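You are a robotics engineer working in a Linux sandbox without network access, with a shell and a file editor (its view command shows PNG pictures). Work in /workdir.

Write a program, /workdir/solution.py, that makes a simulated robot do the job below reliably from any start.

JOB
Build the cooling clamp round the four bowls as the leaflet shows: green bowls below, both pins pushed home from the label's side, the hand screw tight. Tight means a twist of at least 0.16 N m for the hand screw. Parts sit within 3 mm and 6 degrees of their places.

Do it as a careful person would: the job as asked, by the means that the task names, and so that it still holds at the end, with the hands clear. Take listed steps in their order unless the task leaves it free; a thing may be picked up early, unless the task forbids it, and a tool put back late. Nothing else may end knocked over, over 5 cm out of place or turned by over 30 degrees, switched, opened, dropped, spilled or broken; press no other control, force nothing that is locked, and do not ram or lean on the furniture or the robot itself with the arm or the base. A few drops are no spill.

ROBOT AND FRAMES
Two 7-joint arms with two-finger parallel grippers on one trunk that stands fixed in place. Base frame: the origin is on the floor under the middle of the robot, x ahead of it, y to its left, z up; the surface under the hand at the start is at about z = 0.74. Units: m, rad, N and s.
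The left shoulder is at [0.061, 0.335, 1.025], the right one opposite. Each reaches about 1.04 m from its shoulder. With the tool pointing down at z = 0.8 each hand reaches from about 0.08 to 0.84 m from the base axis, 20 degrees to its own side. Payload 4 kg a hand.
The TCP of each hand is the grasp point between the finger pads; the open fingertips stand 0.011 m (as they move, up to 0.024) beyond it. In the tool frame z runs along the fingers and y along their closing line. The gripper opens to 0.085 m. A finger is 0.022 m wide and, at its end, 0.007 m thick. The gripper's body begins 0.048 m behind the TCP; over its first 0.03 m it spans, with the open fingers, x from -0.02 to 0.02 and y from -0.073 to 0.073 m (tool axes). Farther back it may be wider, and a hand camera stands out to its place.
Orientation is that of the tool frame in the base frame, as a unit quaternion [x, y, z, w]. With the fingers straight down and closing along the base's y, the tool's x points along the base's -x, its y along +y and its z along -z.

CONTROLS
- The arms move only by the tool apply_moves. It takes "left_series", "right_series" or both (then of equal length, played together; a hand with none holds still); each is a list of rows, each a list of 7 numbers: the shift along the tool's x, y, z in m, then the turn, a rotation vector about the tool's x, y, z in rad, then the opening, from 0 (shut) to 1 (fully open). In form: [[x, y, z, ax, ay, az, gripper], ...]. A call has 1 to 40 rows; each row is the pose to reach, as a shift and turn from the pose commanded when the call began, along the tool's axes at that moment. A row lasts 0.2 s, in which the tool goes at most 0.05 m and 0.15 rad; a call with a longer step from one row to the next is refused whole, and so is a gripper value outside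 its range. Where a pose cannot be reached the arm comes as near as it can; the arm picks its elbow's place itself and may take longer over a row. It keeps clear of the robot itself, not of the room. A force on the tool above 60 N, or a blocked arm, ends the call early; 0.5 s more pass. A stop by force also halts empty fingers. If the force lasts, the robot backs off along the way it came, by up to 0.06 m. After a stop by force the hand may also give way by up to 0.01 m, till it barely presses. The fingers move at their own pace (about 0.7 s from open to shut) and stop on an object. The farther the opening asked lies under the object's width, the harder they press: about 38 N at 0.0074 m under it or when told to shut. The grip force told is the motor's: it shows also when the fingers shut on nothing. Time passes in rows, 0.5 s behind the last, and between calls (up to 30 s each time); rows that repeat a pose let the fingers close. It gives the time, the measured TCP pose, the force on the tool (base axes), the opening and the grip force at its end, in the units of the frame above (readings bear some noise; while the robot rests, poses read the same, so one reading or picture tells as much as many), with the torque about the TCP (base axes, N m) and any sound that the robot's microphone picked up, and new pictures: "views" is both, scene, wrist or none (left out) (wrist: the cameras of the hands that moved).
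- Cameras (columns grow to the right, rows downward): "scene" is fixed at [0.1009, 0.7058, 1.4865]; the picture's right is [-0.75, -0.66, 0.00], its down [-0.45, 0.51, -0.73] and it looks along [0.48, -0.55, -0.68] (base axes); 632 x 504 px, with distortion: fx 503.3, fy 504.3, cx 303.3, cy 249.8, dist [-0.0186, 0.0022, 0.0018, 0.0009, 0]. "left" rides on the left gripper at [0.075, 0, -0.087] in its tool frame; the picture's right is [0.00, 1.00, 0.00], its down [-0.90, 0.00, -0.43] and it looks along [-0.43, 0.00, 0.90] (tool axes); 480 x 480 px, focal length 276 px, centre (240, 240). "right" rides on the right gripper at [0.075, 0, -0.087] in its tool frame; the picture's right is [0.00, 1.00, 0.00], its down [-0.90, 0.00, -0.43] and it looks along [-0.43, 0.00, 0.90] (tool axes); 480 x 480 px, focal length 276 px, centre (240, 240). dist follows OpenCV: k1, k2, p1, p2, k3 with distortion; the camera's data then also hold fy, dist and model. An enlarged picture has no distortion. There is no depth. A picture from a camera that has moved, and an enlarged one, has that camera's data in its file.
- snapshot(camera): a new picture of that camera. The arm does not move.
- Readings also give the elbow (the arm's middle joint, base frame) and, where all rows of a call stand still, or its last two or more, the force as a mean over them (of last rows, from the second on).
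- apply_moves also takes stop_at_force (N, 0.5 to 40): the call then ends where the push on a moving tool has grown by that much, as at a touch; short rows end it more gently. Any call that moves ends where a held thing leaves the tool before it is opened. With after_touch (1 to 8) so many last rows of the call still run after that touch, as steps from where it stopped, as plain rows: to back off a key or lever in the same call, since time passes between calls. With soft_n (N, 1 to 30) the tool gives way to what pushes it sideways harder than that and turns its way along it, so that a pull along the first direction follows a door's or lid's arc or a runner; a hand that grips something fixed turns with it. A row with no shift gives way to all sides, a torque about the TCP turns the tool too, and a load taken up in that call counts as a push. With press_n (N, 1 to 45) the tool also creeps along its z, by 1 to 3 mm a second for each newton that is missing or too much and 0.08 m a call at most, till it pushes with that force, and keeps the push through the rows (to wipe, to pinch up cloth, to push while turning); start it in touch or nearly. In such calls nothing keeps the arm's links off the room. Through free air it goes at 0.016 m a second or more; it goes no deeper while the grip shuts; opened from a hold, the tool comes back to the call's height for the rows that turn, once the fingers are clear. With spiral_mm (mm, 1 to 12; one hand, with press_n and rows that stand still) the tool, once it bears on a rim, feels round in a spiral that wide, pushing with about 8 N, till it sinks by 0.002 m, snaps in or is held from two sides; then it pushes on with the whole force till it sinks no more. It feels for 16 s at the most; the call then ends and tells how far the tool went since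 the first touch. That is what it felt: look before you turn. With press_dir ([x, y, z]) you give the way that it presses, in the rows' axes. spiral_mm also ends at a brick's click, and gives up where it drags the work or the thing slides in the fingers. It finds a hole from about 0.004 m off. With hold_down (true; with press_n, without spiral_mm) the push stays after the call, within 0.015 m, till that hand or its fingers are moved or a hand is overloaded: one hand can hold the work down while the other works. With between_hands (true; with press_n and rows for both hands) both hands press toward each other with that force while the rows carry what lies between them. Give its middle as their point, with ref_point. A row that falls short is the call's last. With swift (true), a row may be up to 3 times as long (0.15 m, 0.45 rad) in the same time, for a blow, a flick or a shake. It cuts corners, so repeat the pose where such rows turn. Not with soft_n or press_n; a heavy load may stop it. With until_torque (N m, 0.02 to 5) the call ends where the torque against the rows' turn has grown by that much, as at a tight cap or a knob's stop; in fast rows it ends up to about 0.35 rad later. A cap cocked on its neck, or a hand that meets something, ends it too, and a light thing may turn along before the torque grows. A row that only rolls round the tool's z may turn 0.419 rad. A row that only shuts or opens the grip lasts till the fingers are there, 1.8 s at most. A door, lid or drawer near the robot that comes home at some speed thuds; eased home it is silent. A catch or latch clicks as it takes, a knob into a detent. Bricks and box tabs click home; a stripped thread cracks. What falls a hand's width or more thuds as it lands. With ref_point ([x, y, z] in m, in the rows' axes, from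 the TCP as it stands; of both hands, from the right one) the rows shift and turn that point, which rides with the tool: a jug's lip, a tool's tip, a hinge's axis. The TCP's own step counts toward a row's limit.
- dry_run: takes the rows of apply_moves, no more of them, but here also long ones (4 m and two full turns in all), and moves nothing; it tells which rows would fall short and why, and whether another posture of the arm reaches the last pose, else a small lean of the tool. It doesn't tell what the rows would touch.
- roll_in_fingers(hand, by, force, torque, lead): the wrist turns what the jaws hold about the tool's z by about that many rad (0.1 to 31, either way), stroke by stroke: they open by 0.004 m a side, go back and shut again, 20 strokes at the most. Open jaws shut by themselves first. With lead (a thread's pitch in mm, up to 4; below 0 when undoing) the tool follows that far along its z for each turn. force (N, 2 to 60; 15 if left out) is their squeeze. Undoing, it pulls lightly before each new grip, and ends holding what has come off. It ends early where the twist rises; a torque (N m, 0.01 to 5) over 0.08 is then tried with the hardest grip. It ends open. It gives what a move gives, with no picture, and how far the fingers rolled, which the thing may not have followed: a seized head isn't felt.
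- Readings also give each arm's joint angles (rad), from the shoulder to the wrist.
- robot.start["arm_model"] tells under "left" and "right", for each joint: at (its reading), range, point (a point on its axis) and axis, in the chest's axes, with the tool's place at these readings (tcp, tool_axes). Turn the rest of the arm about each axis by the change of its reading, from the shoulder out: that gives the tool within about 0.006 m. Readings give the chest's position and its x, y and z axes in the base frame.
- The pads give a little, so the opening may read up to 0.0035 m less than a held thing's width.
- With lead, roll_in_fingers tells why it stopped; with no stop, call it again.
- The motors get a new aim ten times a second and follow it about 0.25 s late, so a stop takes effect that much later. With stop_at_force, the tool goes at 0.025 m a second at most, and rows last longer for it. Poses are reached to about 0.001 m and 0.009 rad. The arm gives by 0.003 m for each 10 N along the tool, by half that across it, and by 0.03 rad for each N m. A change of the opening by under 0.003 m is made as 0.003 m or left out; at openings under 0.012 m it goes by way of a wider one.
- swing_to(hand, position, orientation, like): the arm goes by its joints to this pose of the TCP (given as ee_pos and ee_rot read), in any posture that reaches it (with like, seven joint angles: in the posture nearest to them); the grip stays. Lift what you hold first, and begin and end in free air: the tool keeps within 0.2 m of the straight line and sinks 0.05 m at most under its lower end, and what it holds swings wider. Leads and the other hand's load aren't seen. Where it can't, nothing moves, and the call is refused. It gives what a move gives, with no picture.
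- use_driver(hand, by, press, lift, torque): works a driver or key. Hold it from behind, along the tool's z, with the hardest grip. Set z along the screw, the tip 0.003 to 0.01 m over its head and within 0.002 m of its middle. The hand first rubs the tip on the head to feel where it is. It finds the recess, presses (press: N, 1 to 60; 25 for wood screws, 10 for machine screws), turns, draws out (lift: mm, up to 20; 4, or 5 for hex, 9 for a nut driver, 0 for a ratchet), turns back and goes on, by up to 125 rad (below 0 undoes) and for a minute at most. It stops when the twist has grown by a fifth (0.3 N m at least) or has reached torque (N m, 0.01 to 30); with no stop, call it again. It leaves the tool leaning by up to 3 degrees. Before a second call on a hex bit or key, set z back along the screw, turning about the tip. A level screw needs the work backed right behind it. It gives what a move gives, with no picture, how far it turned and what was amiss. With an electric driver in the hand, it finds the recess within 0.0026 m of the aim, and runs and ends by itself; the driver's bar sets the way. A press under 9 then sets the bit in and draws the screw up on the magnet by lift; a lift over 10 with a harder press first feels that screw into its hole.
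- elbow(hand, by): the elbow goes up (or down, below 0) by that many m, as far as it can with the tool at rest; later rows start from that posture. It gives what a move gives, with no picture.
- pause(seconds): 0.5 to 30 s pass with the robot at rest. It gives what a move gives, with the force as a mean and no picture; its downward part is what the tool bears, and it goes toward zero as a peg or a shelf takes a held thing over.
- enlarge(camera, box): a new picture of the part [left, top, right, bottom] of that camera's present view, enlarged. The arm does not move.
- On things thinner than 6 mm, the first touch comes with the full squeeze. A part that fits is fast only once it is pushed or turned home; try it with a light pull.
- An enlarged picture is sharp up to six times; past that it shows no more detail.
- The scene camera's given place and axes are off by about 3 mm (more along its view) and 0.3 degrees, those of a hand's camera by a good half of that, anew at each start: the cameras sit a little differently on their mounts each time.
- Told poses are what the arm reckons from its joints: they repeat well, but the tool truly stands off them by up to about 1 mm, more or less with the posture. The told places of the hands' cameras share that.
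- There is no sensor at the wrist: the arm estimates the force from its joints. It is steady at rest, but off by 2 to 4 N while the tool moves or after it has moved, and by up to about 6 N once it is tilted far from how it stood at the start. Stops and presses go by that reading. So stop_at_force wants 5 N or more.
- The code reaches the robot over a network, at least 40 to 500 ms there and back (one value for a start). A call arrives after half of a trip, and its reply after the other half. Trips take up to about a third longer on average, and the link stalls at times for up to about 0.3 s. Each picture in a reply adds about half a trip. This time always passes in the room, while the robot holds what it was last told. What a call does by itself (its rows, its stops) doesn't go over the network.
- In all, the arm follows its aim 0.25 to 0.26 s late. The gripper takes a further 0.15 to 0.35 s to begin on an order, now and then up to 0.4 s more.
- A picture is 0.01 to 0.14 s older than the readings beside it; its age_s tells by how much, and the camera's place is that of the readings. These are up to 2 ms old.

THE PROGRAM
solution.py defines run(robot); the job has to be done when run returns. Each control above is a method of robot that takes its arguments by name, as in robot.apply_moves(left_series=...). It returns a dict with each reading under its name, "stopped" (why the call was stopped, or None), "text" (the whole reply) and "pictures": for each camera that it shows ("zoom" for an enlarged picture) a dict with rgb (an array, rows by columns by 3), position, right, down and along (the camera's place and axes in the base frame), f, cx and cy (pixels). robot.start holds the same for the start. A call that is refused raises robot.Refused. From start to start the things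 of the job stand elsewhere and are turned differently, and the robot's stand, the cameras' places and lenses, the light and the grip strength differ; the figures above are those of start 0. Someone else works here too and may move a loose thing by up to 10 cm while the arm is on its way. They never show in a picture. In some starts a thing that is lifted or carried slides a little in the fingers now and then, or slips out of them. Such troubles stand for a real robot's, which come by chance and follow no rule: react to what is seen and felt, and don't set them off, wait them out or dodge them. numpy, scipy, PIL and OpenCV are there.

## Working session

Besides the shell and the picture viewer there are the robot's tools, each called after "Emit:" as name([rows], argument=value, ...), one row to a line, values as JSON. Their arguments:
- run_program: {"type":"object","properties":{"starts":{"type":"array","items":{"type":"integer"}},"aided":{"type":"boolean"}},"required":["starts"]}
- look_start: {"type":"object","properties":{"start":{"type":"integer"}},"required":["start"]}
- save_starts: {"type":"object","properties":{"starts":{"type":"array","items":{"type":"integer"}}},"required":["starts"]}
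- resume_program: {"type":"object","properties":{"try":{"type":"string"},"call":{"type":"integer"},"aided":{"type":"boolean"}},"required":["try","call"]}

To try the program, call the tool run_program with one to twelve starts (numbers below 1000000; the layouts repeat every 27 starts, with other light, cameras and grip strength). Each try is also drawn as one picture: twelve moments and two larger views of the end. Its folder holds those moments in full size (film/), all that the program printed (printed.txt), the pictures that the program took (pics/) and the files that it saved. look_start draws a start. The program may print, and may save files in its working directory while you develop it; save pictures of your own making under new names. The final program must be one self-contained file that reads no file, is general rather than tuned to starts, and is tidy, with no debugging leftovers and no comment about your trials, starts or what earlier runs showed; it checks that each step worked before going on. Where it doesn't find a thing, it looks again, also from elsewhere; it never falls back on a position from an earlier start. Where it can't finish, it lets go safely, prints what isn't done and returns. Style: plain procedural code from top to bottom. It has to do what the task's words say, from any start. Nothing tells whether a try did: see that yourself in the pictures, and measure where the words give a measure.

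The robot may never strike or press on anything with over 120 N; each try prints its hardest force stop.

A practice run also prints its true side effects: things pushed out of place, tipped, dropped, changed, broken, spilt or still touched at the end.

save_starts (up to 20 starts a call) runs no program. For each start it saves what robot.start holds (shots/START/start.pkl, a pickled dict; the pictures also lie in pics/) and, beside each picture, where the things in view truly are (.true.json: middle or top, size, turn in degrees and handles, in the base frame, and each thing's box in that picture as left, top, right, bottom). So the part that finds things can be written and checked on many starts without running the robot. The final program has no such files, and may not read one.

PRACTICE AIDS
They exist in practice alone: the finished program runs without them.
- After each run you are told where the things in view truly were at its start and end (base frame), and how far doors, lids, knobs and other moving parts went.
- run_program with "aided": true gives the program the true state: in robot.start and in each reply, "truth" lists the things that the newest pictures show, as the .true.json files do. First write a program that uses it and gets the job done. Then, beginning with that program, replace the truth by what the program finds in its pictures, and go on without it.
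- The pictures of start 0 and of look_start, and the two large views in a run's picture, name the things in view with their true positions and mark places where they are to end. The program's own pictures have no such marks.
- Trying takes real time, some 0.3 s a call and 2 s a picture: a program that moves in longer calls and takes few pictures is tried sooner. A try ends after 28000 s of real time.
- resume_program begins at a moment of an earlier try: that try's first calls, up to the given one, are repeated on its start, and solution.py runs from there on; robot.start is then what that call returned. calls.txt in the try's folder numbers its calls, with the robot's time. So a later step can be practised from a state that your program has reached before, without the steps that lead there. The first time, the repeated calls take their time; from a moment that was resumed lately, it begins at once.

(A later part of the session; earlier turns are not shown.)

```bash
cd /workdir; cat dev/src/e_stock.py
```

```text
# ---------------------------------------------------------------- keeping track of the loose parts
# A thing is a part that is not built in: its kind, its pose and the outline by which it is known.

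COUNT = {"rod": 4, "green bowl": 2, "gold bowl": 2, "former": 1, "yoke": 1, "pin": 2, "screw": 1}
GOOD_FIT = 0.7

# How the small parts lie on flat ground: the height of their origin (m) and the lean of their axis (degrees).
LYING = {"rod": (0.005, 90), "pin": (0.0065, 85.6), "screw": (0.022, 63)}


def thing_at(kind, pose):
    return {"kind": kind, "outline": LOOKS[kind][0], "pose": pose}


def spun(heights, axes, first, last, step):
    """Poses at these heights over the board, turned to a range of yaws."""
    return [frame((state["board"] + height) * Z, turn(Z, yaw) @ axes)
            for height in heights for yaw in range(first, last, step)]


def resting_ways(kind):
    """How a part may be at rest: (outline, poses), first as it is laid out and then as it may have fallen."""
    upright, outline = np.eye(3), LOOKS[kind][0]
    if kind == "rod":
        standing = spun([0], upright, 0, 1, 1)
        return [(standing_rod_outline, standing), (outline, standing + spun([0.01], turn(Y, -90), 0, 180, 4))]
    if kind == "former":
        return [(outline, spun([0.056], upright, 0, 1, 1)), (outline, spun([0.07, 0.085, 0.1], upright, 0, 1, 1))]
    if kind == "yoke":
        return [(outline, spun([0.014], upright, -90, 90, 3)),
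                (outline, spun([0.04, 0.07, 0.1, 0.13], upright, -90, 90, 5))]
    if kind == "pin":
        return [(outline, spun([0.014], turn(Y, -90), -24, 25, 12)),
                (outline, spun([0.01, 0.063], turn(Y, -88), 0, 360, 8) + spun([0.018, 0.028], turn(Y, 180), 0, 1, 1))]
    if kind == "screw":
        return [(outline, spun([0.046], upright, 0, 60, 15)),
                (fallen_screw_outline, spun([0.022, 0.075], turn(Y, -63), 0, 360, 12))]
    leaning = [pose for height, lean in ((0.032, 16), (0.05, 20), (0.065, 35), (0.085, 25), (0.11, 25))
               for pose in spun([height], turn(Y, lean), 0, 360, 45)]
    return [(outline, spun([0.0325], upright, 0, 1, 1)), (outline, leaning)]


def loose_ways(thing, eye, reach, rough):
    """The ways in which a thing may be off its supposed pose, as judged from this eye."""
    kind, pose = thing["kind"], thing["pose"]
    depth, lean = (1.5 * reach, 7) if "bowl" in kind else (0.7 * reach, 1.5)
    if thing.get("lies flat"):
        depth, lean = 0.0005, 0.3
    elif rough:
        depth, lean = 0.012, 10
    axis = pose[:3, 2]
    if abs(axis[2]) < 0.7:
        turns = [6 * Z, lean * unit(np.cross(axis, Z))]
    else:
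        turns = [lean * X, lean * Y] + {"yoke": [3 * axis], "screw": [10 * axis]}.get(kind, [])
    ways = freedoms([reach * X, reach * Y, depth * unit(pose[:3, 3] - eye)], turns)
    ways[:, :3] += np.cross(ways[:, 3:], pose[:3, 3] - middle_of(kind, pose)) * (kind in ("rod", "pin"))
    return ways


def missing(kind):
    placed = sum(name == kind for name, _ in state["built"])
    return COUNT[kind] - placed - sum(thing["kind"] == kind for thing in state["things"])


def forget(thing):
    state["things"] = [t for t in state["things"] if t is not thing]


def is_new(thing):
    """Whether a find is something else than the leaflet, the label or one of the parts that are known to be there."""
    kind = thing["kind"]
    middle, (near, over) = middle_of(kind, thing["pose"]), (0.03, 0.0022) if "bowl" in kind else (0.01, 0.02)
    loose = [middle - middle_of(kind, t["pose"]) for t in state["things"] if t["kind"] == kind and t is not thing]
    built = [middle - middle_of(kind, state["base"] @ place) for name, place in state["built"] if name == kind]
    leaflet = np.vstack(state["surroundings"][1:])
    return not (any(flat(gap) < near for gap in loose) or any(flat(gap) < 0.01 and gap[2] < over for gap in built)
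                or np.all(((middle > leaflet.min(0) - 0.004) & (middle < leaflet.max(0)))[:2])
                or kind == "rod" and flat(middle - carry(state["base"], LABEL)) < 0.012)


def in_sight(view, thing):
    """The share of a thing's outline that the view can show."""
    pose = thing["pose"]
    points = carry(pose, thing["outline"](carry(np.linalg.inv(pose), view["eye"]))[:, :3])
    return visible(view, points, project(view, points)).mean()


def in_tenon(pin):
    """Whether a pin at this pose has its tip well inside one of the tenons."""
    tip = carry(np.linalg.inv(state["base"]) @ pin, -0.05 * Z)
    return -0.005 < tip[0] < 0.05 and np.hypot(abs(tip[1]) - 0.102, tip[2] - 0.1) < 0.007


def ground_under(points):
    """The height of the plate, the board or the table under each of the points."""
    heights = np.full(len(points), state["board"] - 0.012)
    for solid in (state["surroundings"][0], solids_of("base", state["base"])[0]):
        faces = faces_of(solid)
        over = np.all((points * [1, 1, 0] + solid[:, 2].mean() * Z) @ faces[:, :3].T + faces[:, 3] < -0.002, axis=1)
        heights[over] = solid[:, 2].max()
    return heights


def sunk(kind, pose):
    """How far a part at this pose would reach into the ground."""
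    points = np.vstack(solids_of(kind, pose))
    return max(0, np.max(ground_under(points) - points[:, 2]) - 0.0015)


def guesses(thing, eye, rough):
    """The poses from which to fit a thing.

    A knob's lobes may point elsewhere, a pin may stand out of its tenon, and a fallen part may be propped up.
    """
    kind, pose = thing["kind"], thing["pose"]
    if thing["outline"] is screw_outline:
        return [pose @ frame(0 * Z, turn(Z, angle)) for angle in (0, 20, -20)]
    if kind == "pin" and in_tenon(pose):
        return [pose @ frame(out * Z) for out in np.arange(0, 0.035, 0.008)]
    if rough > 1 and kind in LYING and abs(pose[2, 2]) < 0.85 and not thing.get("lies flat"):
        spot = carry(pose, 0.0375 * Z if kind == "rod" else LOOKS[kind][1])
        sight, across = (eye - spot) / (eye - spot)[2], unit(np.cross(Z, pose[:3, 2]))
        rises = ground_under(spot[None])[0] - spot[2] + np.array([0.007, 0.019, 0.031])
        centred = frame(-spot) @ pose
        return [pose] + [frame(spot + rise * sight, turn(Z, yaw) @ turn(across, lean - tilt(pose))) @ centred
                         for yaw in (0, 7, -7) for rise in rises for lean in (90, 70, 110, 50, 130)]
    return [pose]


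def measure(views, thing, reach, needed=GOOD_FIT, rough=0):
    """Fits a thing to the views and takes its pose from them. Gives how well it fits, or 0 if it is not there.

    With `rough` 1 its height and lean are hardly known, and with 2 the fit starts from many of them.
    """
    views, kind = [behind_obstacles(view, thing) for view in views], thing["kind"]
    best, rough = 0.0, rough * (kind != "pin" or not in_tenon(thing["pose"]))
    for pose in guesses(thing, views[0]["eye"], rough):
        if best < 0.9:
            for _ in range(2 if rough else 1):
                ways = loose_ways({**thing, "pose": pose}, views[-1]["eye"], reach, rough)
                pose, support = fit_part(views, kind, pose, ways, thing["outline"])
            merit = support - 20 * sunk(kind, pose) if rough else support
            if (support > needed and merit > best and in_sight(views[-1], {**thing, "pose": pose}) > 0.35
                    and has_body(views[-1], kind, pose)):
                best, thing["pose"] = merit, pose
    return best


def look_at(hand, thing, margin=0.012):
    return look(hand, solids_of(thing["kind"], thing["pose"]), margin)


def go_to_see(hand, thing, distance, slants, yaws=range(-135, 136, 30), spins=(0,), last_eye=None):
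    """Takes the camera to a place from which little of a thing is hidden, other than the last eye's.

    The line of sight has one of the slants and yaws, and the hand is turned about it by one of the spins.
    """
    camera, middle = state["camera"][hand], middle_of(thing["kind"], thing["pose"])
    neighbour = solids_of_hand(other(hand)) if state["load"][other(hand)] else []
    options = []
    for slant, yaw in itertools.product(slants, yaws):
        sight, axes = -turn(Z, yaw) @ turn(Y, -slant) @ Z, tool_axes(yaw, slant - 12)
        eye = middle - distance * sight
        preview = {"eye": eye, "axes": camera["axes"] @ axes.T, "f": camera["f"] / 3, "centre": camera["centre"] / 3,
                   "cover": np.zeros((160, 160), np.float32)}
        cost = 6 * (1 - in_sight(behind(behind_obstacles(preview, thing), neighbour), thing))
        if last_eye is not None:
            cost += 15 * max(0, 0.45 - np.linalg.norm(sight - unit(middle - last_eye)))
        for spin in spins:
            pose = frame(eye, turn(sight, spin) @ axes) @ frame(-camera["eye"])
            turning = abs(lean_and_yaw(hand, pose)[1] - lean_and_yaw(hand, tool_pose(hand))[1])
            options.append((cost + turning / 90 + max(0, 140 - tilt(pose)) / 10, hand, pose))
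    state["opening"][hand] = 1.0
    travel(hand, best_option(options, 0.085, obstacles() + neighbour)[1])


def lookalikes(thing, eye):
    """Poses that one view cannot tell from the thing's, each with whether the thing lies flat in it."""
    kind, pose = thing["kind"], thing["pose"]
    middle, axis = middle_of(kind, pose), pose[:3, 2]
    if "bowl" in kind:
        sight = pose[:3, 3] - eye
        radius = 0.0656 * unit(sight - (sight @ axis) * axis)
        mirrored = frame(eye, turn(unit(unit(sight + radius) + unit(sight - radius)), 180)) @ frame(-eye) @ pose
        return [(pose, False), (mirrored, False), (frame(pose[:3, 3]), False)]
    if kind not in LYING or abs(axis[2]) > 0.85:
        return [(pose, False)]
    height, lean = LYING[kind]
    lying = frame(0 * Z, turn(Z, bearing(axis)) @ turn(Y, lean))
    lying[:3, 3] = middle - middle_of(kind, lying)
    sight = (middle - eye) / (middle - eye)[2]
    ground = ground_under((middle + (state["board"] - middle[2]) * sight)[None])[0]
    return [(frame((ground + height - lying[2, 3]) * sight) @ lying, True), (pose, False)]


def survey(hand, thing):
    """Measures a thing that may lie anyhow, from two sides. Tells whether it is there."""
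    views = []
    for hand in (hand, hand, other(hand), other(hand)):
        if len(views) < 2:
            with contextlib.suppress(RuntimeError):
                go_to_see(hand, thing, 0.26, (0, 15, 28), last_eye=views[0]["eye"] if views else None)
                views.append(look_at(hand, thing, 0.03))
                if len(views) == 1 and not measure(views, thing, 0.005, GOOD_FIT - 0.12, rough=2):
                    return False
    fits = []
    for pose, lies_flat in lookalikes(thing, views[0]["eye"]) if len(views) == 2 else ():
        thing.update({"pose": pose, "lies flat": lies_flat})
        if merit := measure(views, thing, 0.004, GOOD_FIT - 0.04, rough=2):
            pose = raised(thing["pose"], sunk(thing["kind"], thing["pose"]))
            fits.append((merit + 0.08 * lies_flat, {**thing, "pose": pose}))
    thing.update(max(fits, key=lambda fit: fit[0], default=(0, {}))[1])
    return bool(fits)


def take_stock(hand, kinds, fallen=False):
    """Forgets the things that have left their places in the hand's view, and looks there for missing ones."""
    view, kinds, news = look(hand), list(kinds), []
    for thing in list(state["things"]):
        pose = thing["pose"]
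        if in_sight(behind_obstacles(view, thing), thing) > 0.8:
            if measure([view], thing, 0.003):
                thing["pose"] = pose
            elif not measure([look_at(hand, thing)], thing, 0.004):
                forget(thing)
                kinds.append(thing["kind"])
    for kind in (kind for kind in COUNT if kind in kinds):
        rough = fallen or "bowl" in kind
        for outline, rests in resting_ways(kind)[:1 + rough]:
            for score, pose in scan(behind_obstacles(view), kind, outline, rests) if missing(kind) else ():
                thing = {"kind": kind, "outline": outline, "pose": pose}
                if (missing(kind) and score > 0.4
                        and measure([view], thing, 0.004, GOOD_FIT - 0.12, rough) and is_new(thing)
                        and measure([look_at(hand, thing)], thing, 0.003, rough=2 * rough) and is_new(thing)):
                    state["things"].append(thing)
                    news.append(thing)
    return view, news


def lookouts():
    """Hands and poses from which the cameras, between them, see the whole work area."""
    middle = np.array([0.55, 0.08, state["board"] + 0.3])
    if state["base"] is not None:
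        middle[:2] = state["base"][:2, 3] + 0.01 * state["whim"] * state["dice"].uniform(-1, 1, 2)
    stands = [("right", 0.05, -0.27), ("left", 0.02, 0.0), ("left", 0.05, 0.34), ("left", 0.05, 0.47),
              ("right", 0.05, -0.41), ("right", 0.02, -0.17), ("left", 0.02, 0.2), ("right", 0.02, -0.02),
              ("right", -0.1, -0.28), ("right", -0.1, -0.08), ("left", -0.1, 0.1), ("left", -0.1, 0.38),
              ("right", 0.14, -0.12), ("left", 0.14, 0.14)]
    return [(hand, within_reach(hand, frame(middle + (x, y, 0), tool_axes(90 * SIDE[hand])))) for hand, x, y in stands]


def go_to_lookout(hand, pose):
    park(other(hand), pose)
    state["opening"][hand] = 1.0
    travel(hand, pose)


def search(kind, place):
    """A loose part of this kind: one that was just lost if it turns up, else the nearest to the base, or None.

    A lost part is also looked for at its place, as it may have fallen into it.
    """
    lost, place = state["lost"].pop(kind, None), state["base"] @ place
    known = [thing["pose"][:3, 3] for thing in state["things"] if thing["kind"] == kind]
    spot = lost if lost is not None else min(known, key=lambda p: flat(p - state["base"][:3, 3]), default=place[:3, 3])
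    stands = sorted(lookouts(), key=lambda s: flat((s[1][:3, 3] - spot) * [0.5, 1, 0] - 0.03 * SIDE[s[0]] * Y))
    for number, (hand, pose) in enumerate(stands):
        go_to_lookout(hand, pose)
        view, news = take_stock(hand, [kind], fallen=True)
        if lost is not None and missing(kind) and number in ((0, 4) if flat(lost - place[:3, 3]) < 0.06 else (4,)):
            news.append(thing_at(kind, place))
            state["things"].append(news[-1])
        found = []
        for thing in news:
            if not (survey(hand, thing) and is_new(thing)):
                forget(thing)
            elif thing["kind"] == kind:
                found.append(thing)
        if found:
            return found[0]
        if lost is None or number > 3 or not missing(kind):
            things = [thing for thing in state["things"] if thing["kind"] == kind and in_sight(view, thing) > 0.7]
            for thing in sorted(things, key=lambda t: flat(t["pose"][:3, 3] - state["base"][:3, 3])):
                if news:
                    go_to_lookout(hand, pose)
                if measure([look_at(hand, thing)], thing, 0.004):
                    return thing
    return None


# ---------------------------------------------------------------- keeping track of the base

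def fit_base(view, pose, reach):
    blocking = solids_of("base", pose)[1:5] + [solid for kind, place in state["built"]
                                               for solid in solids_of(kind, pose @ place)]
    ways = freedoms([reach * X, reach * Y, 0.3 * reach * Z], [400 * reach * Z])
    return fit_part([behind(view, blocking)], "base", pose, ways)


def find_base(view):
    """Looks for the base anywhere in the view. Tells whether it is there."""
    for _, pose in scan(view, "base", base_outline, spun([0.01], np.eye(3), -45, 46, 3))[:3]:
        pose, support = fit_base(view, pose, 0.005)
        if support > GOOD_FIT and in_sight(view, thing_at("base", pose)) > 0.5:
            state["base"] = pose
            return True
    return False


def search_base():
    stands = lookouts()
    for hand, pose in stands[1:2] + stands[5:] + stands[:5]:
        if not state["load"][hand]:
            go_to_lookout(hand, pose)
            if find_base(look(hand)):
                return
    raise RuntimeError("the base cannot be found")


def update_base(view):
    """Takes the base's pose from the view, and tells whether that shows it about where it was."""
    for reach, needed in ((0.004, GOOD_FIT - 0.1), (0.012, GOOD_FIT)):
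        pose, support = fit_base(view, state["base"], reach)
        if support > needed:
            state["base"] = pose
            return True
    return False
```

```bash
cd /workdir; sed -n 1,370p dev/src/f_steps.py
```

```text
# ---------------------------------------------------------------- picking parts up

# For each kind of part: the opening with which to come, and the least and most gap while it is held.
GAPS = {"rod": (0.026, 0.007, 0.013), "green bowl": (0.0255, 0.003, 0.016), "gold bowl": (0.0255, 0.003, 0.016),
        "former": (0.06, 0.031, 0.04), "yoke": (0.047, 0.028, 0.036), "pin": (0.027, 0.0095, 0.016),
        "screw": (0.06, 0.031, 0.043)}


def levelled(pose):
    """The pose without its turn about its own axis."""
    lean = np.cross(Z, pose[:3, 2])
    return frame(pose[:3, 3], turn(lean / (np.linalg.norm(lean) + 1e-9), tilt(pose)))


def lengthwise(pose):
    """A frame on a lying part with x toward its tip and y level."""
    across = unit(np.cross(Z, -pose[:3, 2]))
    return frame(pose[:3, 3], np.array([-pose[:3, 2], across, np.cross(-pose[:3, 2], across)]).T)


def end_for_end(rod):
    return rod @ frame(0.075 * Z, turn(X, 180))


def stands_on_head(pin):
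    return pin[2, 2] < -0.85


def pinch(tip, yaw, pitch, gap, roll=0.0):
    """The tool's pose that has the middle of its fingertips at this point once they have closed to the gap."""
    return frame(tip, turn(X, roll) @ tool_axes(yaw, pitch)) @ frame(-fingertip(gap) * Z)


def holds_of(thing, hand):
    """The ways for a hand to take hold of a thing so that it can build it in: (cost, tool pose)."""
    kind, pose, side = thing["kind"], thing["pose"], SIDE[hand]
    if kind == "rod" and abs(pose[2, 2]) > 0.8:
        top = carry(pose if pose[2, 2] > 0 else end_for_end(pose), 0.068 * Z)
        return [(abs(yaw) / 40, frame(top, tool_axes(yaw, 20))) for yaw in range(-90, 91, 15)]
    if kind == "rod":
        return [(cost + 40 * (pose[2, 3] - end[2, 3]).clip(0), lengthwise(end) @ pinch(tip, yaw, pitch, 0.01))
                for end in (pose @ frame(0.075 * Z), end_for_end(pose) @ frame(0.075 * Z))
                for cost, tip, yaw, pitch in ((0, (0.0165, 0, 0.0041), 180, -50), (1, (0.018, 0, 0.0027), 180, -40),
                                              (2, (0.019, 0, 0.001), 0, 30), (2, (0.019, 0, 0.001), 180, -30))]
    if kind == "pin":
        grips = [(0, -0.0115, -0.0062, 25), (1, -0.0125, -0.0042, 8), (2, -0.0075, -0.002, 22)]
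        return [(cost, lengthwise(pose) @ pinch((x, 0, z), 0, pitch, 0.013))
                for cost, x, z, pitch in grips if not stands_on_head(pose)]
    if kind == "screw" and tilt(pose) > 35:
        return [(0, lengthwise(pose) @ pinch((0.013, 0, -0.005), yaw, pitch, 0.038))
                for yaw, pitch in ((0, 58), (180, -58))]
    if kind == "screw":
        poses = [pose @ frame(0.007 * Z, tool_axes(yaw, 15)) @ frame(-0.002 * X) for yaw in range(0, 360, 60)]
        return [(abs(lean_and_yaw(hand, hold)[1]) / 60, hold) for hold in poses]
    if kind == "yoke":
        return [(abs(pitch + 25) / 10, pose @ pinch(-0.0075 * Z, yaw, pitch, 0.032))
                for yaw in (90, -90) for pitch in (-25, -35)]
    if kind == "former":
        return [(abs(yaw) / 60, levelled(pose) @ frame(-0.002 * Z, tool_axes(yaw, 12))) for yaw in range(-120, 121, 15)]
    rims = [frame(0.062 * heading(angle) + 0.0005 * Z, tool_axes(angle - 90 * side, 0, -48 * side))
            for angle in range(0, 360, 10)]
    return [(abs(wrapped(bearing(rim[:3, 3]) - 180)) / 120, levelled(pose) @ rim @ frame(-0.0015 * Z)) for rim in rims]


def makeshift_holds_of(thing, hand):
    """Ways to take hold of a part that are only good for moving it into the open."""
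    kind, pose = thing["kind"], thing["pose"]
    if kind == "pin" and stands_on_head(pose):
        return [(0, pinch(carry(pose, 0.006 * Z), yaw, -50, 0.013)) for yaw in range(0, 360, 15)]
    if kind == "yoke":
        lying, spots = pose @ frame(-0.004 * Z, turn(Z, 90)), np.linspace(-0.11, 0.11, 5)
    elif kind in LYING and abs(pose[2, 2]) < 0.85:
        lying = lengthwise(pose)
        spots = {"rod": (-0.005, -0.02, -0.0375, -0.055, -0.07), "pin": (-0.017, -0.009), "screw": (0, 0.007)}[kind]
    else:
        return []
    return [(abs(pitch) / 30 + abs(roll) / 10, lying @ pinch((x, 0, z), yaw, pitch, GAPS[kind][1], roll))
            for x, yaw, roll in itertools.product(spots, (0, 180), (-30, -15, 0, 15, 30))
            for z, pitch in ((-0.003, 0), (-0.001, 20), (-0.001, -20))]


def builders(kind):
    """The hands that may build a part in. The left one is needed behind the yoke while a pin goes in."""
    return ["right"] if kind == "pin" else HANDS


def plan_grasp(thing):
    """Gives the hand, its pose, and the function that lists the holds among which that pose is."""
    kind, pose = thing["kind"], thing["pose"]
    left_of_base = pose[1, 3] - state["base"][1, 3]
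    nearer = "left" if left_of_base > (-0.06 if kind == "yoke" or "bowl" in kind else 0.06) else "right"
    solids = obstacles(thing) + [s for s in state["holders"] if flat(s.mean(0) - middle_of(kind, pose)) > 0.008]
    for holds, hands in ((holds_of, builders(kind)), (makeshift_holds_of, HANDS)):
        options = [(cost + 3 * (hand != nearer), hand, hold) for hand in hands for cost, hold in holds(thing, hand)]
        with contextlib.suppress(RuntimeError):
            return *best_option(options, GAPS[kind][0], solids, 0.04), holds
    raise RuntimeError(f"no hand gets at the {kind}")


def gripping(hand, kind):
    return GAPS[kind][1] < finger_gap(hand) < GAPS[kind][2]


def held_pose(hand):
    return tool_pose(hand) @ state["load"][hand]["pose"]


def held_solids(hand):
    return solids_of(state["load"][hand]["kind"], held_pose(hand))


def check_load(hand):
    load = state["load"][hand]
    if load and finger_gap(hand) < 0.002:
        state["lost"][load["kind"]] = middle_of(load["kind"], held_pose(hand))
        state["load"][hand] = None
        raise RuntimeError(f"the {load['kind']} has slipped out of the fingers")


def centred_between_pads(kind, in_hand):
    """Closing fingers bring a part's axis into their middle plane."""
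    axis = in_hand[:3, 1 if kind == "yoke" else 2]
    swing = np.cross(axis, unit(axis * [1, 0, 1]))
    return frame(in_hand[:3, 3] * [1, 0, 1], Rotation.from_rotvec(swing).as_matrix() @ in_hand[:3, :3])


def fetch(thing):
    """Looks at a thing from close by and takes hold of it. Gives the hand that holds it."""
    kind = thing["kind"]
    hand, grasp, holds = plan_grasp(thing)
    state["opening"][hand] = GAPS[kind][0] / 0.085
    aside = 0.045 * np.sign(grasp[2, 1] + 0.2 * (grasp[:3, 1] @ (tool_pose(hand) - grasp)[:3, 3]))
    views = []
    for offset in ((-0.03, aside, -0.09), (-0.03, 0, -0.06)):
        travel(hand, with_room(hand, within_reach(hand, raised(grasp @ frame(offset), 0.015))))
        views.append(look_at(hand, thing, 0.015))
    if not (measure(views[1:], thing, 0.005, GOOD_FIT - 0.2) and measure(views, thing, 0.003, GOOD_FIT - 0.17)):
        raise RuntimeError(f"the {kind} is no longer where it was")
    grasp = min((hold for _, hold in holds(thing, hand)), key=lambda hold: np.linalg.norm(hold - grasp), default=None)
    if grasp is None or not is_at(hand, grasp, 0.2, 40):
        raise RuntimeError(f"the {kind} does not lie as it did")

    glide(hand, grasp @ frame(-0.04 * Z), step=0.02)
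    settle(hand, grasp @ frame(-0.032 * Z))
    glide(hand, grasp, step=0.004, stop_at_force=10)
    arrived = is_at(hand, grasp, 0.005, 3)
    if arrived:
        set_gap(hand, 0)
    if not arrived or not gripping(hand, kind):
        set_gap(hand, GAPS[kind][0])
        glide(hand, grasp @ frame(-0.05 * Z), step=0.015)
        raise RuntimeError(f"the fingers did not get hold of the {kind}")

    in_hand = np.linalg.inv(tool_pose(hand)) @ thing["pose"]
    if kind == "rod" and np.linalg.norm(in_hand[:3, 3]) < np.linalg.norm(end_for_end(in_hand)[:3, 3]):
        in_hand = end_for_end(in_hand)
    if "bowl" not in kind:
        in_hand = centred_between_pads(kind, in_hand)
    forget(thing)
    state["load"][hand] = {"kind": kind, "pose": in_hand, "taken at": tool_pose(hand),
                           "tries left": 3 if holds is holds_of else 0}
    return hand


def lift(hand):
    glide(hand, raised(tool_pose(hand), 0.04), step=0.008)
    check_load(hand)


def lower(hand, goal, force=9):
    """Goes down to the goal gently. Gives how far above it the tool stopped."""
    glide(hand, goal, step=0.002, stop_at_force=force)
    check_load(hand)
    return tool_pose(hand)[2, 3] - goal[2, 3]


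def relax(hand):
    """Gives way until the hand hardly presses on anything."""
    for _ in range(4):
        if np.linalg.norm(force_on(hand)) > 6:
            glide(hand, frame(0.0004 * force_on(hand)) @ tool_pose(hand), step=0.003)


def let_go(hand, retreat):
    """Opens the fingers a little and draws the hand back."""
    state["load"][hand] = None
    set_gap(hand, finger_gap(hand) + 0.014)
    glide(hand, frame(retreat) @ tool_pose(hand), step=0.01)


def leave_lying(hand):
    """Lets go of a part that is to be found and taken anew."""
    kind = state["load"][hand]["kind"]
    state["lost"][kind] = middle_of(kind, held_pose(hand))
    let_go(hand, 0.01 * Z - 0.04 * tool_pose(hand)[:3, 2])


def awkwardness(thing):
    """The cost of the easiest hold on a thing with which it can be built in."""
    return min([10] + [cost + strain(hand, hold) for hand in builders(thing["kind"])
                       for cost, hold in holds_of(thing, hand)])


def set_down(hand):
    """Sets the held part down where it has room and is easy to take again, the way up that it was before.

    Only a pin that stood on its head is laid on its side.
    """
    load, points = state["load"][hand], loaded_hand_points(hand)
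    axes = load["taken at"][:3, :3]
    if load["kind"] == "pin" and stands_on_head(load["taken at"] @ load["pose"]):
        axes = axes @ turn(Y, -90)
    board = state["surroundings"][0].mean(0)
    spots = board + np.array(list(itertools.product(np.linspace(-0.1, 0.1, 5), np.linspace(-0.39, 0.39, 20), [0])))
    clutter = np.vstack(obstacles()[len(SURROUNDINGS):] + state["holders"] + [drum(0.07, 0, 0, state["base"][:3, 3])])
    room = np.linalg.norm(spots[:, None, :2] - clutter[:, :2], axis=2).min(1).clip(0, 0.09)
    costs = 2 * np.linalg.norm(spots - tool_pose(hand)[:3, 3], axis=1) + 60 * (0.09 - room)
    options = []
    for number, yaw in itertools.product(np.argsort(costs)[:40], range(0, 360, 30)):
        pose = frame(0 * Z, turn(Z, yaw) @ axes)
        pose[:2, 3] = (spots[number] - middle_of(load["kind"], pose @ load["pose"]))[:2]
        pose[2, 3] = state["board"] - carry(pose, points)[:, 2].min()
        if strain(hand, pose) < 3:
            cost = costs[number] + abs(lean_and_yaw(hand, pose)[1]) / 90
            options.append((cost + awkwardness(thing_at(load["kind"], pose @ load["pose"])), hand, pose))
    pose = best_option(options, finger_gap(hand) + 0.014, obstacles() + state["holders"])[1]
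    travel(hand, raised(pose, 0.025))
    lower(hand, raised(pose, -0.008), 6)
    leave_lying(hand)


def drag_clear(hand):
    """Slides the held yoke over the board to where the things round it are lowest."""
    heights, around = free_heights(), carry(held_pose(hand), surface_points(drum(0.1, 0, 0.001) * [0.7, 1.3, 1]))
    shift = min((0.05 * heading(angle) for angle in range(0, 360, 30)),
                key=lambda shift: nearest(heights, ((around + shift)[:, :2] - CORNER) / CELL).mean())
    glide(hand, frame(shift + 0.002 * Z) @ tool_pose(hand), step=0.005, stop_at_force=12)
    leave_lying(hand)


# ---------------------------------------------------------------- seeing how a part sits in the fingers

# Ever larger slides between the pads. Each has a handicap, the drop (m) and the swing (degrees) from which
# the fit starts, and the shift and the swing that it may add.
SLIDES = [(0, 0, 0, 0.0012, 1), (0.06, 0, 0, 0.004, 4), (0.12, 0, 0, 0.009, 9)] + [
    (0.13, drop, swing, 0.0025, 4) for drop in np.arange(-0.01, 0.026, 0.005) for swing in range(-24, 25, 8)]


def look_at_load(hand):
    view = behind_obstacles(look(hand, held_solids(hand), 0.015))
    check_load(hand)
    return view


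def look_past_load(hand):
    return behind(look(hand), held_solids(hand))


def look_from_side(hand):
    """The other hand's view of the held part, shifted so that both cameras agree on where the base is."""
    helper, thing = other(hand), thing_at(state["load"][hand]["kind"], held_pose(hand))
    across_pads = tool_pose(hand)[:3, 1]
    yaws = [yaw for yaw in np.arange(-50, 51, 25) - 90 * SIDE[helper] if abs(heading(yaw) @ across_pads) > 0.7]
    go_to_see(helper, thing, 0.3, (45, 55), yaws, range(-90, 91, 45))
    seen, support = fit_base(behind(look(helper), solids_of_hand(hand)), state["base"], 0.004)
    view = look_at(helper, thing, 0.03)
    view["eye"] += (state["base"] - seen)[:3, 3] * (support > GOOD_FIT)
    return behind(behind_obstacles(view), solids_of_hand(hand))


def fit_load(hand, views, slides, needed):
    """Takes the held part's pose from the views, with as small a slide as will do. Tells whether it shows there."""
    load, tool, supposed = state["load"][hand], tool_pose(hand), held_pose(hand)
    kind, (x, y, z), pads = load["kind"], tool[:3, :3].T, carry(tool, 0.012 * Z)
    best = needed
    for handicap, drop, swung, shift, swing in slides:
        if best < 1 - handicap:
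            pose = frame(pads + drop * (y[2] * y - Z), turn(y, swung)) @ frame(-pads) @ supposed
            turns = {"screw": [15 * pose[:3, 2]], "yoke": [0.5 * Z], "former": [x], "pin": [Z], "rod": [0.5 * x]}
            ways = freedoms([shift * x, shift * z, (0.002 if "bowl" in kind else 0.0005) * y],
                            [swing * y] + turns.get(kind, [(1 + swing) * x, 3 * z]))
            ways[:, :3] += np.cross(ways[:, 3:], pose[:3, 3] - pads)
            pose, support = fit_part(views, kind, pose, ways)
            if support - handicap > best:
                best, load["pose"] = support - handicap, np.linalg.inv(tool) @ pose
    return best > needed


def measure_load(hand, doubt=False):
    """Finds how the part sits in the fingers now. A thin one that may have slid also needs a look from the side."""
    kind, views = state["load"][hand]["kind"], []
    if kind in ("rod", "pin"):
        if not doubt and fit_load(hand, [look_at_load(hand)], SLIDES[:1], 0.8):
            return
        glide(hand, raised(tool_pose(hand), 0.02 * (kind == "rod")), step=0.01)
        with contextlib.suppress(RuntimeError):
            views.append(look_from_side(hand))
    views.append(look_at_load(hand))
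    if not fit_load(hand, views, SLIDES, 0.5):
        raise RuntimeError(f"it does not show how the {kind} sits in the fingers")
    if len(views) > 1:
        fit_load(hand, views[1:], SLIDES[:1], 0.5)


# ---------------------------------------------------------------- bringing parts to their places
# A place is the pose that a part is to have in the base's frame.

def tool_for(hand, place):
    """The tool's pose that puts the held part at a place."""
    return state["base"] @ place @ np.linalg.inv(state["load"][hand]["pose"])


def aim_for(hand, place):
    """The tool's pose that puts a round held part at a place, turned about its axis as it is now."""
    offset = (state["base"] @ place)[:3, :3].T @ held_pose(hand)[:3, :3]
    spin = np.degrees(np.arctan2(offset[1, 0] - offset[0, 1], offset[0, 0] + offset[1, 1]))
    return tool_for(hand, place @ frame(0 * Z, turn(Z, spin)))


def hover(hand, place, height, yaw, spins=range(0, 360, 10), solids=None, doubt=False):
    """Brings the held part above its place, with the hand's yaw near the one asked, and measures part and base."""
    load = state["load"][hand]
    for _ in range(4):
        poses = [tool_for(hand, place @ frame(0 * Z, turn(Z, spin))) for spin in spins]
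        options = [(min(abs(lean_and_yaw(hand, pose)[1] - yaw) / 25, 5) + 4 * abs(pose[2, 1]), hand, pose)
                   for pose in poses]
        travel(hand, raised(best_option(options, finger_gap(hand) + 0.014, solids or obstacles())[1], height))
        view = look_past_load(hand)
        if update_base(view):
            supposed = np.vstack(solids_of(load["kind"], load["pose"]))
            measure_load(hand, doubt)
            if np.abs(np.vstack(solids_of(load["kind"], load["pose"])) - supposed).max() < 0.008:
                return
        elif not find_base(view):
            search_base()
    raise RuntimeError("the part and the base do not hold still")


def feel_for_hole(hand, direction):
    rows = [[0.0] * 6 + [state["opening"][hand]]] * 5
    command("apply_moves", **{hand + "_series": rows}, press_n=12, spiral_mm=5,
            press_dir=list(direction @ tool_pose(hand)[:3, :3]))
    check_load(hand)


def thread_on(hand, place, depth, aim):
    """Lowers the held part into its hole or over its tenons, which it first meets `depth` above its place."""
    for attempt in range(3):
        settle(hand, raised(aim(hand, place), depth + 0.007))
        measure_load(hand, doubt=attempt > 0)
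        goal = aim(hand, place)
        settle(hand, raised(goal, depth + 0.004))
        short = lower(hand, raised(goal, -0.002)) - 0.002
        if short > 0.6 * depth and attempt > 0:
            feel_for_hole(hand, -Z)
            short = tool_pose(hand)[2, 3] - goal[2, 3]
        if short < min(0.4 * depth, 0.005 + 0.003 * attempt):
            let_go(hand, 0.04 * Z)
            return
        glide(hand, raised(tool_pose(hand), max(depth + 0.008 - short, 0.008)), step=0.005)
        check_load(hand)
        update_base(look_past_load(hand))
    raise RuntimeError("the part does not go down to its place")


def put_rod(hand, place):
    load = state["load"][hand]
    hover(hand, place, 0.05, 0, doubt=tilt(load["taken at"] @ load["pose"]) > 20)
```

```bash
cd /workdir; sed -n 371,720p dev/src/f_steps.py
```

```text
    thread_on(hand, place, 0.024, aim_for)


def put_bowl(hand, place):
    """The finger under the rim cannot follow into a bowl below, so later bowls are let go a little higher."""
    above_rods = 0.112 - place[2, 3]
    posts_and_rods = solids_of("base", state["base"])[1:5] + built_solids(["rod"])
    hover(hand, place, above_rods + 0.006, 100 * SIDE[hand], solids=posts_and_rods)
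    settle(hand, raised(aim_for(hand, place), above_rods - 0.023))
    measure_load(hand)
    goal = aim_for(hand, place)
    settle(hand, raised(goal, above_rods - 0.025))
    if lower(hand, raised(goal, 0.02 if built_solids(["green bowl"]) else 0.003), 7) > 0.012:
        lift(hand)
        raise RuntimeError("something is in the bowl's way")
    let_go(hand, 0.035 * unit((tool_pose(hand) - state["base"])[:3, 3] * [1, 1, 0]) + 0.02 * Z)
    glide(hand, raised(tool_pose(hand), 0.025))


def stack_offset(view):
    """How far the view shows the top bowl's rim off the base's middle, or None if it does not show."""
    place = [place for kind, place in state["built"] if "bowl" in kind][-1]
    ways = freedoms([0.003 * X, 0.003 * Y, 0.002 * Z], [X, Y])
    rim, support = fit_part([behind(view, built_solids(["rod"]))], "gold bowl", state["base"] @ place, ways)
    return (rim - state["base"])[:3, 3] * [1, 1, 0] if support > GOOD_FIT else None


def put_former(hand, place):
    """Presses the former into the bowls, and centres their stack by stirring it with the former.

    The former has some play in the bowls, so an inward spiral leaves the stack behind at the spiral's middle.
    """
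    hover(hand, place, 0.05, 0)
    settle(hand, raised(aim_for(hand, place), 0.028))
    measure_load(hand)
    goal = aim_for(hand, place)
    settle(hand, raised(goal, 0.024))
    height = lower(hand, raised(goal, -0.01), 15) - 0.01
    settle(hand, raised(goal, 0.028))
    measure_load(hand)
    goal = raised(aim_for(hand, place), height)
    settle(hand, raised(goal, 0.005))
    radii = np.r_[np.linspace(0.003, 0.007, 6), np.linspace(0.007, 0.0025, 60), 0]
    spiral = [frame(radius * heading(30 * i) + 0.005 * Z) @ goal for i, radius in enumerate(radii)]
    for rows in (spiral[:34], spiral[34:]):
        glide(hand, *rows, step=0.005)
    settle(hand, raised(goal, 0.003))
    let_go(hand, 0.04 * Z)


def put_yoke(hand, place):
    hover(hand, frame(-0.045 * X) @ place, 0.045, 90 * SIDE[hand], spins=(0, 180))
    place = place @ frame(0 * Z, turn(Z, 180 * (held_pose(hand)[:3, 0] @ state["base"][:3, 0] < 0)))
    thread_on(hand, place, 0.034, tool_for)


def back_up_yoke(place):
    """Presses the yoke down on its posts with the left hand, and then sets the fingers against its far side.

    They stand astride the spot where the pin comes out.
    """
    fork = state["base"] @ frame((0.0275, *place[1:3, 3]), tool_axes(180, 0, 30)) @ frame(-0.003 * Z)
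    on_top = frame(state["base"][:3, :3] @ (-0.0275, -0.65 * place[1, 3], 0.02)) @ fork
    behind_tip = frame(0.022 * state["base"][:3, 0]) @ fork
    state["opening"]["left"] = 0.013 / 0.085
    travel("left", raised(on_top, 0.02))
    lower("left", raised(on_top, -0.004), 8)
    glide("left", raised(on_top, 0.025), raised(behind_tip, 0.045), raised(behind_tip, 0.015), step=0.02)
    settle("left", behind_tip)
    settle("left", fork)
    if not is_at("left", fork, 0.003, 3):
        raise RuntimeError("the left hand does not get behind the yoke")


def leave_yoke():
    away = frame(0.024 * state["base"][:3, 0]) @ tool_pose("left")
    glide("left", away, raised(away, 0.05), step=0.012)
    park("left")


def squeeze(*stages):
    """Moves the hands toward each other along the pin. A stage is how far the right and the left hand go in it.

    The arms give like springs, so to go a little farther than the parts allow is to push harder.
    """
    ends = np.cumsum([(0, 0), *stages], axis=0)
    path = np.vstack([np.linspace(a, b, 2 + int(np.abs(b - a).max() / 0.003))[1:] for a, b in zip(ends, ends[1:])])
    rows = {hand + "_series": rows_for(hand, [frame(-SIDE[hand] * way * state["base"][:3, 0]) @ tool_pose(hand)
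                                              for way in [*ways, ways[-1]]])
            for hand, ways in zip(("right", "left"), path.T)}
    command("apply_moves", **rows)


def drive_pin(distance, give):
    """Pushes the pin in by the distance and then against its seat, and takes the load off again."""
    squeeze((0.008, 0.008), (distance, 0), (give - 0.008, give - 0.008))
    squeeze((-give, -give))


def start_pin(place):
    """Lines the held pin up and pushes it with little force, until its tip is seen to be in the tenon."""
    for attempt in range(4):
        settle("right", aim_for("right", frame((-0.052, 0, 0.001)) @ place))
        if attempt == 3 or not fit_load("right", [look_at_load("right")], SLIDES[:1], 0.6):
            raise RuntimeError("the pin does not go into the tenon")
        update_base(look_past_load("right"))
        settle("right", aim_for("right", frame(-0.047 * X) @ place))
        if attempt:
            glide("right", aim_for("right", frame(-0.036 * X) @ place), step=0.003, stop_at_force=6)
            feel_for_hole("right", state["base"][:3, 0])
        squeeze((0.009, 0), (0.008, 0.008), (0.008, 0))
        squeeze((-0.006, -0.008))
        check_load("right")
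        if update_base(look_past_load("right")):
            fit_load("right", [look_at_load("right")], SLIDES[:3], 0.6)
            if in_tenon(held_pose("right")):
                return
        glide("right", frame(-0.015 * state["base"][:3, 0]) @ tool_pose("right"), step=0.003)


def put_pin(hand, place):
    """Pushes the pin most of the way in by its head, and then home with the fingertips."""
    hover(hand, frame(-0.063 * X) @ place, 0.004, 0, spins=range(0, 360, 5), doubt=True)
    try:
        back_up_yoke(place)
        start_pin(place)
        drive_pin((aim_for(hand, place) - tool_pose(hand))[:3, 3] @ state["base"][:3, 0] - 0.012, 0.008)
        let_go(hand, 0.03 * Z)
        press_home(place)
    finally:
        leave_yoke()


def press_home(place):
    """Feels for the head of a pin that is in its tenon with the shut fingertips, and presses it home."""
    ahead = state["base"][:3, 0]
    home = state["base"] @ pinch(place[:3, 3] + (-0.0285, 0, -0.004), 0, 15, 0)
    start = frame(-0.046 * ahead) @ home
    state["opening"]["right"] = 0.0
    glide("right", raised(start, 0.03), raised(start, 0.025), step=0.012)
    settle("right", start)
    glide("right", home, step=0.004, stop_at_force=6)
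    drive_pin((home - tool_pose("right"))[:3, 3] @ ahead, 0.022)
    away = frame(-0.01 * ahead) @ tool_pose("right")
    glide("right", away, raised(away, 0.04), step=0.01)


def press_pin(place):
    park("left")
    travel("right", state["base"] @ frame(place[:3, 3] + (-0.08, 0, 0.05), tool_axes(0, 15)))
    try:
        back_up_yoke(place)
        press_home(place)
    finally:
        leave_yoke()


def put_screw(hand, place):
    hover(hand, place, 0.025, 0)
    thread_on(hand, place, 0.013, aim_for)


# ---------------------------------------------------------------- checking the work

# How far a part may be seen off its place: sideways (m), in height (m) and in lean (degrees).
# The former centres and levels the bowls later on.
TOLERANCE = {"rod": (0.0025, 0.004, 5), "green bowl": (0.007, 0.007, 9), "gold bowl": (0.007, 0.007, 9),
             "former": (0.002, 0.005, 4), "yoke": (0.003, 0.006, 3), "pin": (0.0022, 0.004, 5),
             "screw": (0.003, 0.005, 6)}


def in_place(thing, place, slack=0.0):
    kind, pose = thing["kind"], np.linalg.inv(state["base"]) @ thing["pose"]
    miss = middle_of(kind, pose) - middle_of(kind, place)
    sideways, height, lean = TOLERANCE[kind]
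    leans = tilt(np.linalg.inv(place) @ pose)
    if kind == "rod":
        leans = min(leans, 180 - leans)
    return flat(miss) < sideways + slack and abs(miss[2]) < height + slack and leans < lean


def inspect(hand, kind, place):
    """Looks at a part that has just been put at its place. Gives it as it is found there, and the view."""
    thing = thing_at(kind, state["base"] @ place)
    state["things"].append(thing)
    try:
        go_to_see(hand, thing, 0.22 if kind in ("yoke", "rod") else 0.18, (30,) if kind == "rod" else (0,))
        view = behind(look(hand), solids_of(kind, thing["pose"]))
        if not update_base(view) and not find_base(view):
            search_base()
    finally:
        forget(thing)
    thing["pose"] = state["base"] @ place
    view = look_at(hand, thing, 0.025 if kind in ("former", "pin") else 0.012)
    if not measure([view], thing, 0.004, GOOD_FIT - 0.1):
        state["lost"][kind] = thing["pose"][:3, 3]
        raise RuntimeError(f"the {kind} does not show at its place")
    state["things"].append(thing)
    return thing, view


def stack_centred(view, slack):
    offset = stack_offset(view)
    return offset is not None and flat(offset) < 0.0016 + slack


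# ---------------------------------------------------------------- the steps of the leaflet

def build_in(kind, place, put):
    """Fetches a part and puts it in, again and again until a look shows it in its place. Tells whether it is."""
    hand, thing = builders(kind)[0], None
    for attempt in range(12):
        state["whim"], slack = 0.3 * attempt, min(0.0003 * attempt, 0.0008)
        try:
            if not state["load"][hand]:
                thing = thing or search(kind, place) or search(kind, place)
                if thing is None:
                    return False
                if kind != "former" and in_place(thing, place, slack):
                    break
                if kind == "pin" and in_tenon(thing["pose"]):
                    hand = "right"
                    press_pin(place)
                    forget(thing)
                else:
                    hand = fetch(thing)
                    if kind == "yoke" and state["load"][hand]["tries left"] == 0:
                        drag_clear(hand)
                        thing = None
                        continue
                    lift(hand)
            load, thing = state["load"][hand], None
            if load and load["tries left"] == 0:
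                set_down(hand)
                continue
            if load:
                load["tries left"] -= 1
                put(hand, place)
            thing, view = inspect(hand, kind, place)
            if in_place(thing, place, slack) and (kind != "former" or stack_centred(view, slack)):
                break
            print(f"The {kind} is not quite in its place.")
        except RuntimeError as trouble:
            print(f"Trying again: {trouble}.")
            if thing:
                state["lost"][kind] = middle_of(kind, thing["pose"])
                forget(thing)
            thing = None
    else:
        return False
    forget(thing)
    state["built"].append((kind, place))
    state["whim"] = 0.0
    return True


def turn_knob(height):
    """Turns the hand screw in, with the TCP this high over the base. Gives the hand and whether it is tight."""
    grasps = [(0, hand, state["base"] @ frame(height * Z, tool_axes(90 * SIDE[hand]))) for hand in HANDS]
    hand, grasp = best_option(grasps, 0.06, [], 0.03)
    state["opening"][hand] = 0.06 / 0.085
    travel(hand, raised(grasp, 0.04))
    if not update_base(look(hand)):
        raise RuntimeError("the base does not show under the hand screw")
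    grasp[:2, 3] = state["base"][:2, 3]
    settle(hand, raised(grasp, 0.02))
    glide(hand, grasp, step=0.004, stop_at_force=10)
    settle(hand, grasp)
    for _ in range(8):
        stopped = command("roll_in_fingers", hand=hand, by=20, force=25, lead=1.5, torque=0.28)["stopped"]
        if stopped:
            break
    set_gap(hand, 0.062)
    glide(hand, raised(tool_pose(hand), 0.05), step=0.01)
    return hand, "torque asked for" in (stopped or "")


def tighten_screw():
    """Turns the knob until the twist is well over what counts as tight, and checks that the screw has gone down."""
    state["built"] = [(kind, place) for kind, place in state["built"] if kind != "screw"]
    place, top = frame(0.116 * Z), 0.125
    for attempt in range(4):
        state["whim"] = float(attempt)
        try:
            hand, tight = turn_knob(top + 0.007)
            screw = inspect(hand, "screw", place)[0]
            forget(screw)
            if tight and in_place(screw, place):
                return True
            top = np.clip((screw["pose"] - state["base"])[2, 3], 0.116, 0.125)
        except RuntimeError as trouble:
            print(f"Trying again: {trouble}.")
    return False


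STEPS = ([(f"rod {i + 1}", "rod", frame(SOCKETS[i]), put_rod) for i in range(4)]
         + [(f"bowl {i + 1}", "green bowl" if i < 2 else "gold bowl", frame((0.0328 + 0.0042 * i) * Z), put_bowl)
            for i in range(4)]
         + [("former", "former", frame(0.074 * Z), put_former), ("yoke", "yoke", frame(0.096 * Z), put_yoke)]
         + [(f"pin {i + 1}", "pin", frame(POSTS[i] + (-0.016, 0, 0.1), turn(Y, -90)), put_pin) for i in range(2)]
         + [("hand screw", "screw", frame(0.125 * Z), put_screw)])


def start_up(robot):
    """Calibrates the cameras, and finds the base and as many of the parts as show."""
    start = robot.start
    chest = frame(start["chest position"], np.transpose(start["chest axes"]))
    state.update(robot=robot, reading=dict(start), camera={}, base=None, things=[], built=[], holders=[], lost={},
                 surroundings=[], load=dict.fromkeys(HANDS), opening=dict.fromkeys(HANDS, 1.0), board=0.752, whim=0.0,
                 area=((0.3, 0.86), (-0.6, 0.75)), dice=np.random.default_rng(0),
                 posture={hand: start[hand + "_joint angles"] for hand in HANDS},
                 shoulder={hand: carry(chest, start["arm_model"][hand]["point"][1]) for hand in HANDS})
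    calibrated = {hand: calibrate_camera(hand, start["pictures"][hand]) for hand in HANDS}
    if not any(find_base(hand_view(hand, start["pictures"][hand])) for hand in HANDS):
        search_base()
    state["surroundings"] = [carry(state["base"], solid) for solid in SURROUNDINGS]
    state["area"] = state["base"][:2, 3:] + [(-0.22, 0.31), (-0.55, 0.58)]
    for number, (hand, pose) in enumerate(lookouts()):
        if number < 3 or number < 8 and any(map(missing, COUNT)):
            go_to_lookout(hand, pose)
            if not calibrated[hand]:
                calibrated[hand] = calibrate_camera(hand, command("snapshot", camera=hand)["pictures"][hand])
            take_stock(hand, COUNT)
    for thing in state["things"]:
        if thing["kind"] in HOLDERS:
            foot = middle_of(thing["kind"], thing["pose"]) * [1, 1, 0] + state["board"] * Z
            state["holders"].append(HOLDERS[thing["kind"]] + foot)


def run(robot):
    not_done = [name for name, *_ in STEPS] + ["tightening the hand screw"]
    try:
        start_up(robot)
        for _, kind, place, put in STEPS:
            if not build_in(kind, place, put):
                break
            not_done.pop(0)
        if len(not_done) == 1 and tighten_screw():
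            not_done.pop(0)
    except RuntimeError as trouble:
        print(f"Giving up: {trouble}.")
    for hand in sorted(HANDS, key=lambda hand: not state["load"][hand]):
        with contextlib.suppress(RuntimeError):
            if state["load"][hand]:
                set_down(hand)
        with contextlib.suppress(RuntimeError):
            park(hand)
    print("Not done: " + ", ".join(not_done) + "." if not_done else "The clamp is built and the hand screw is tight.")
```

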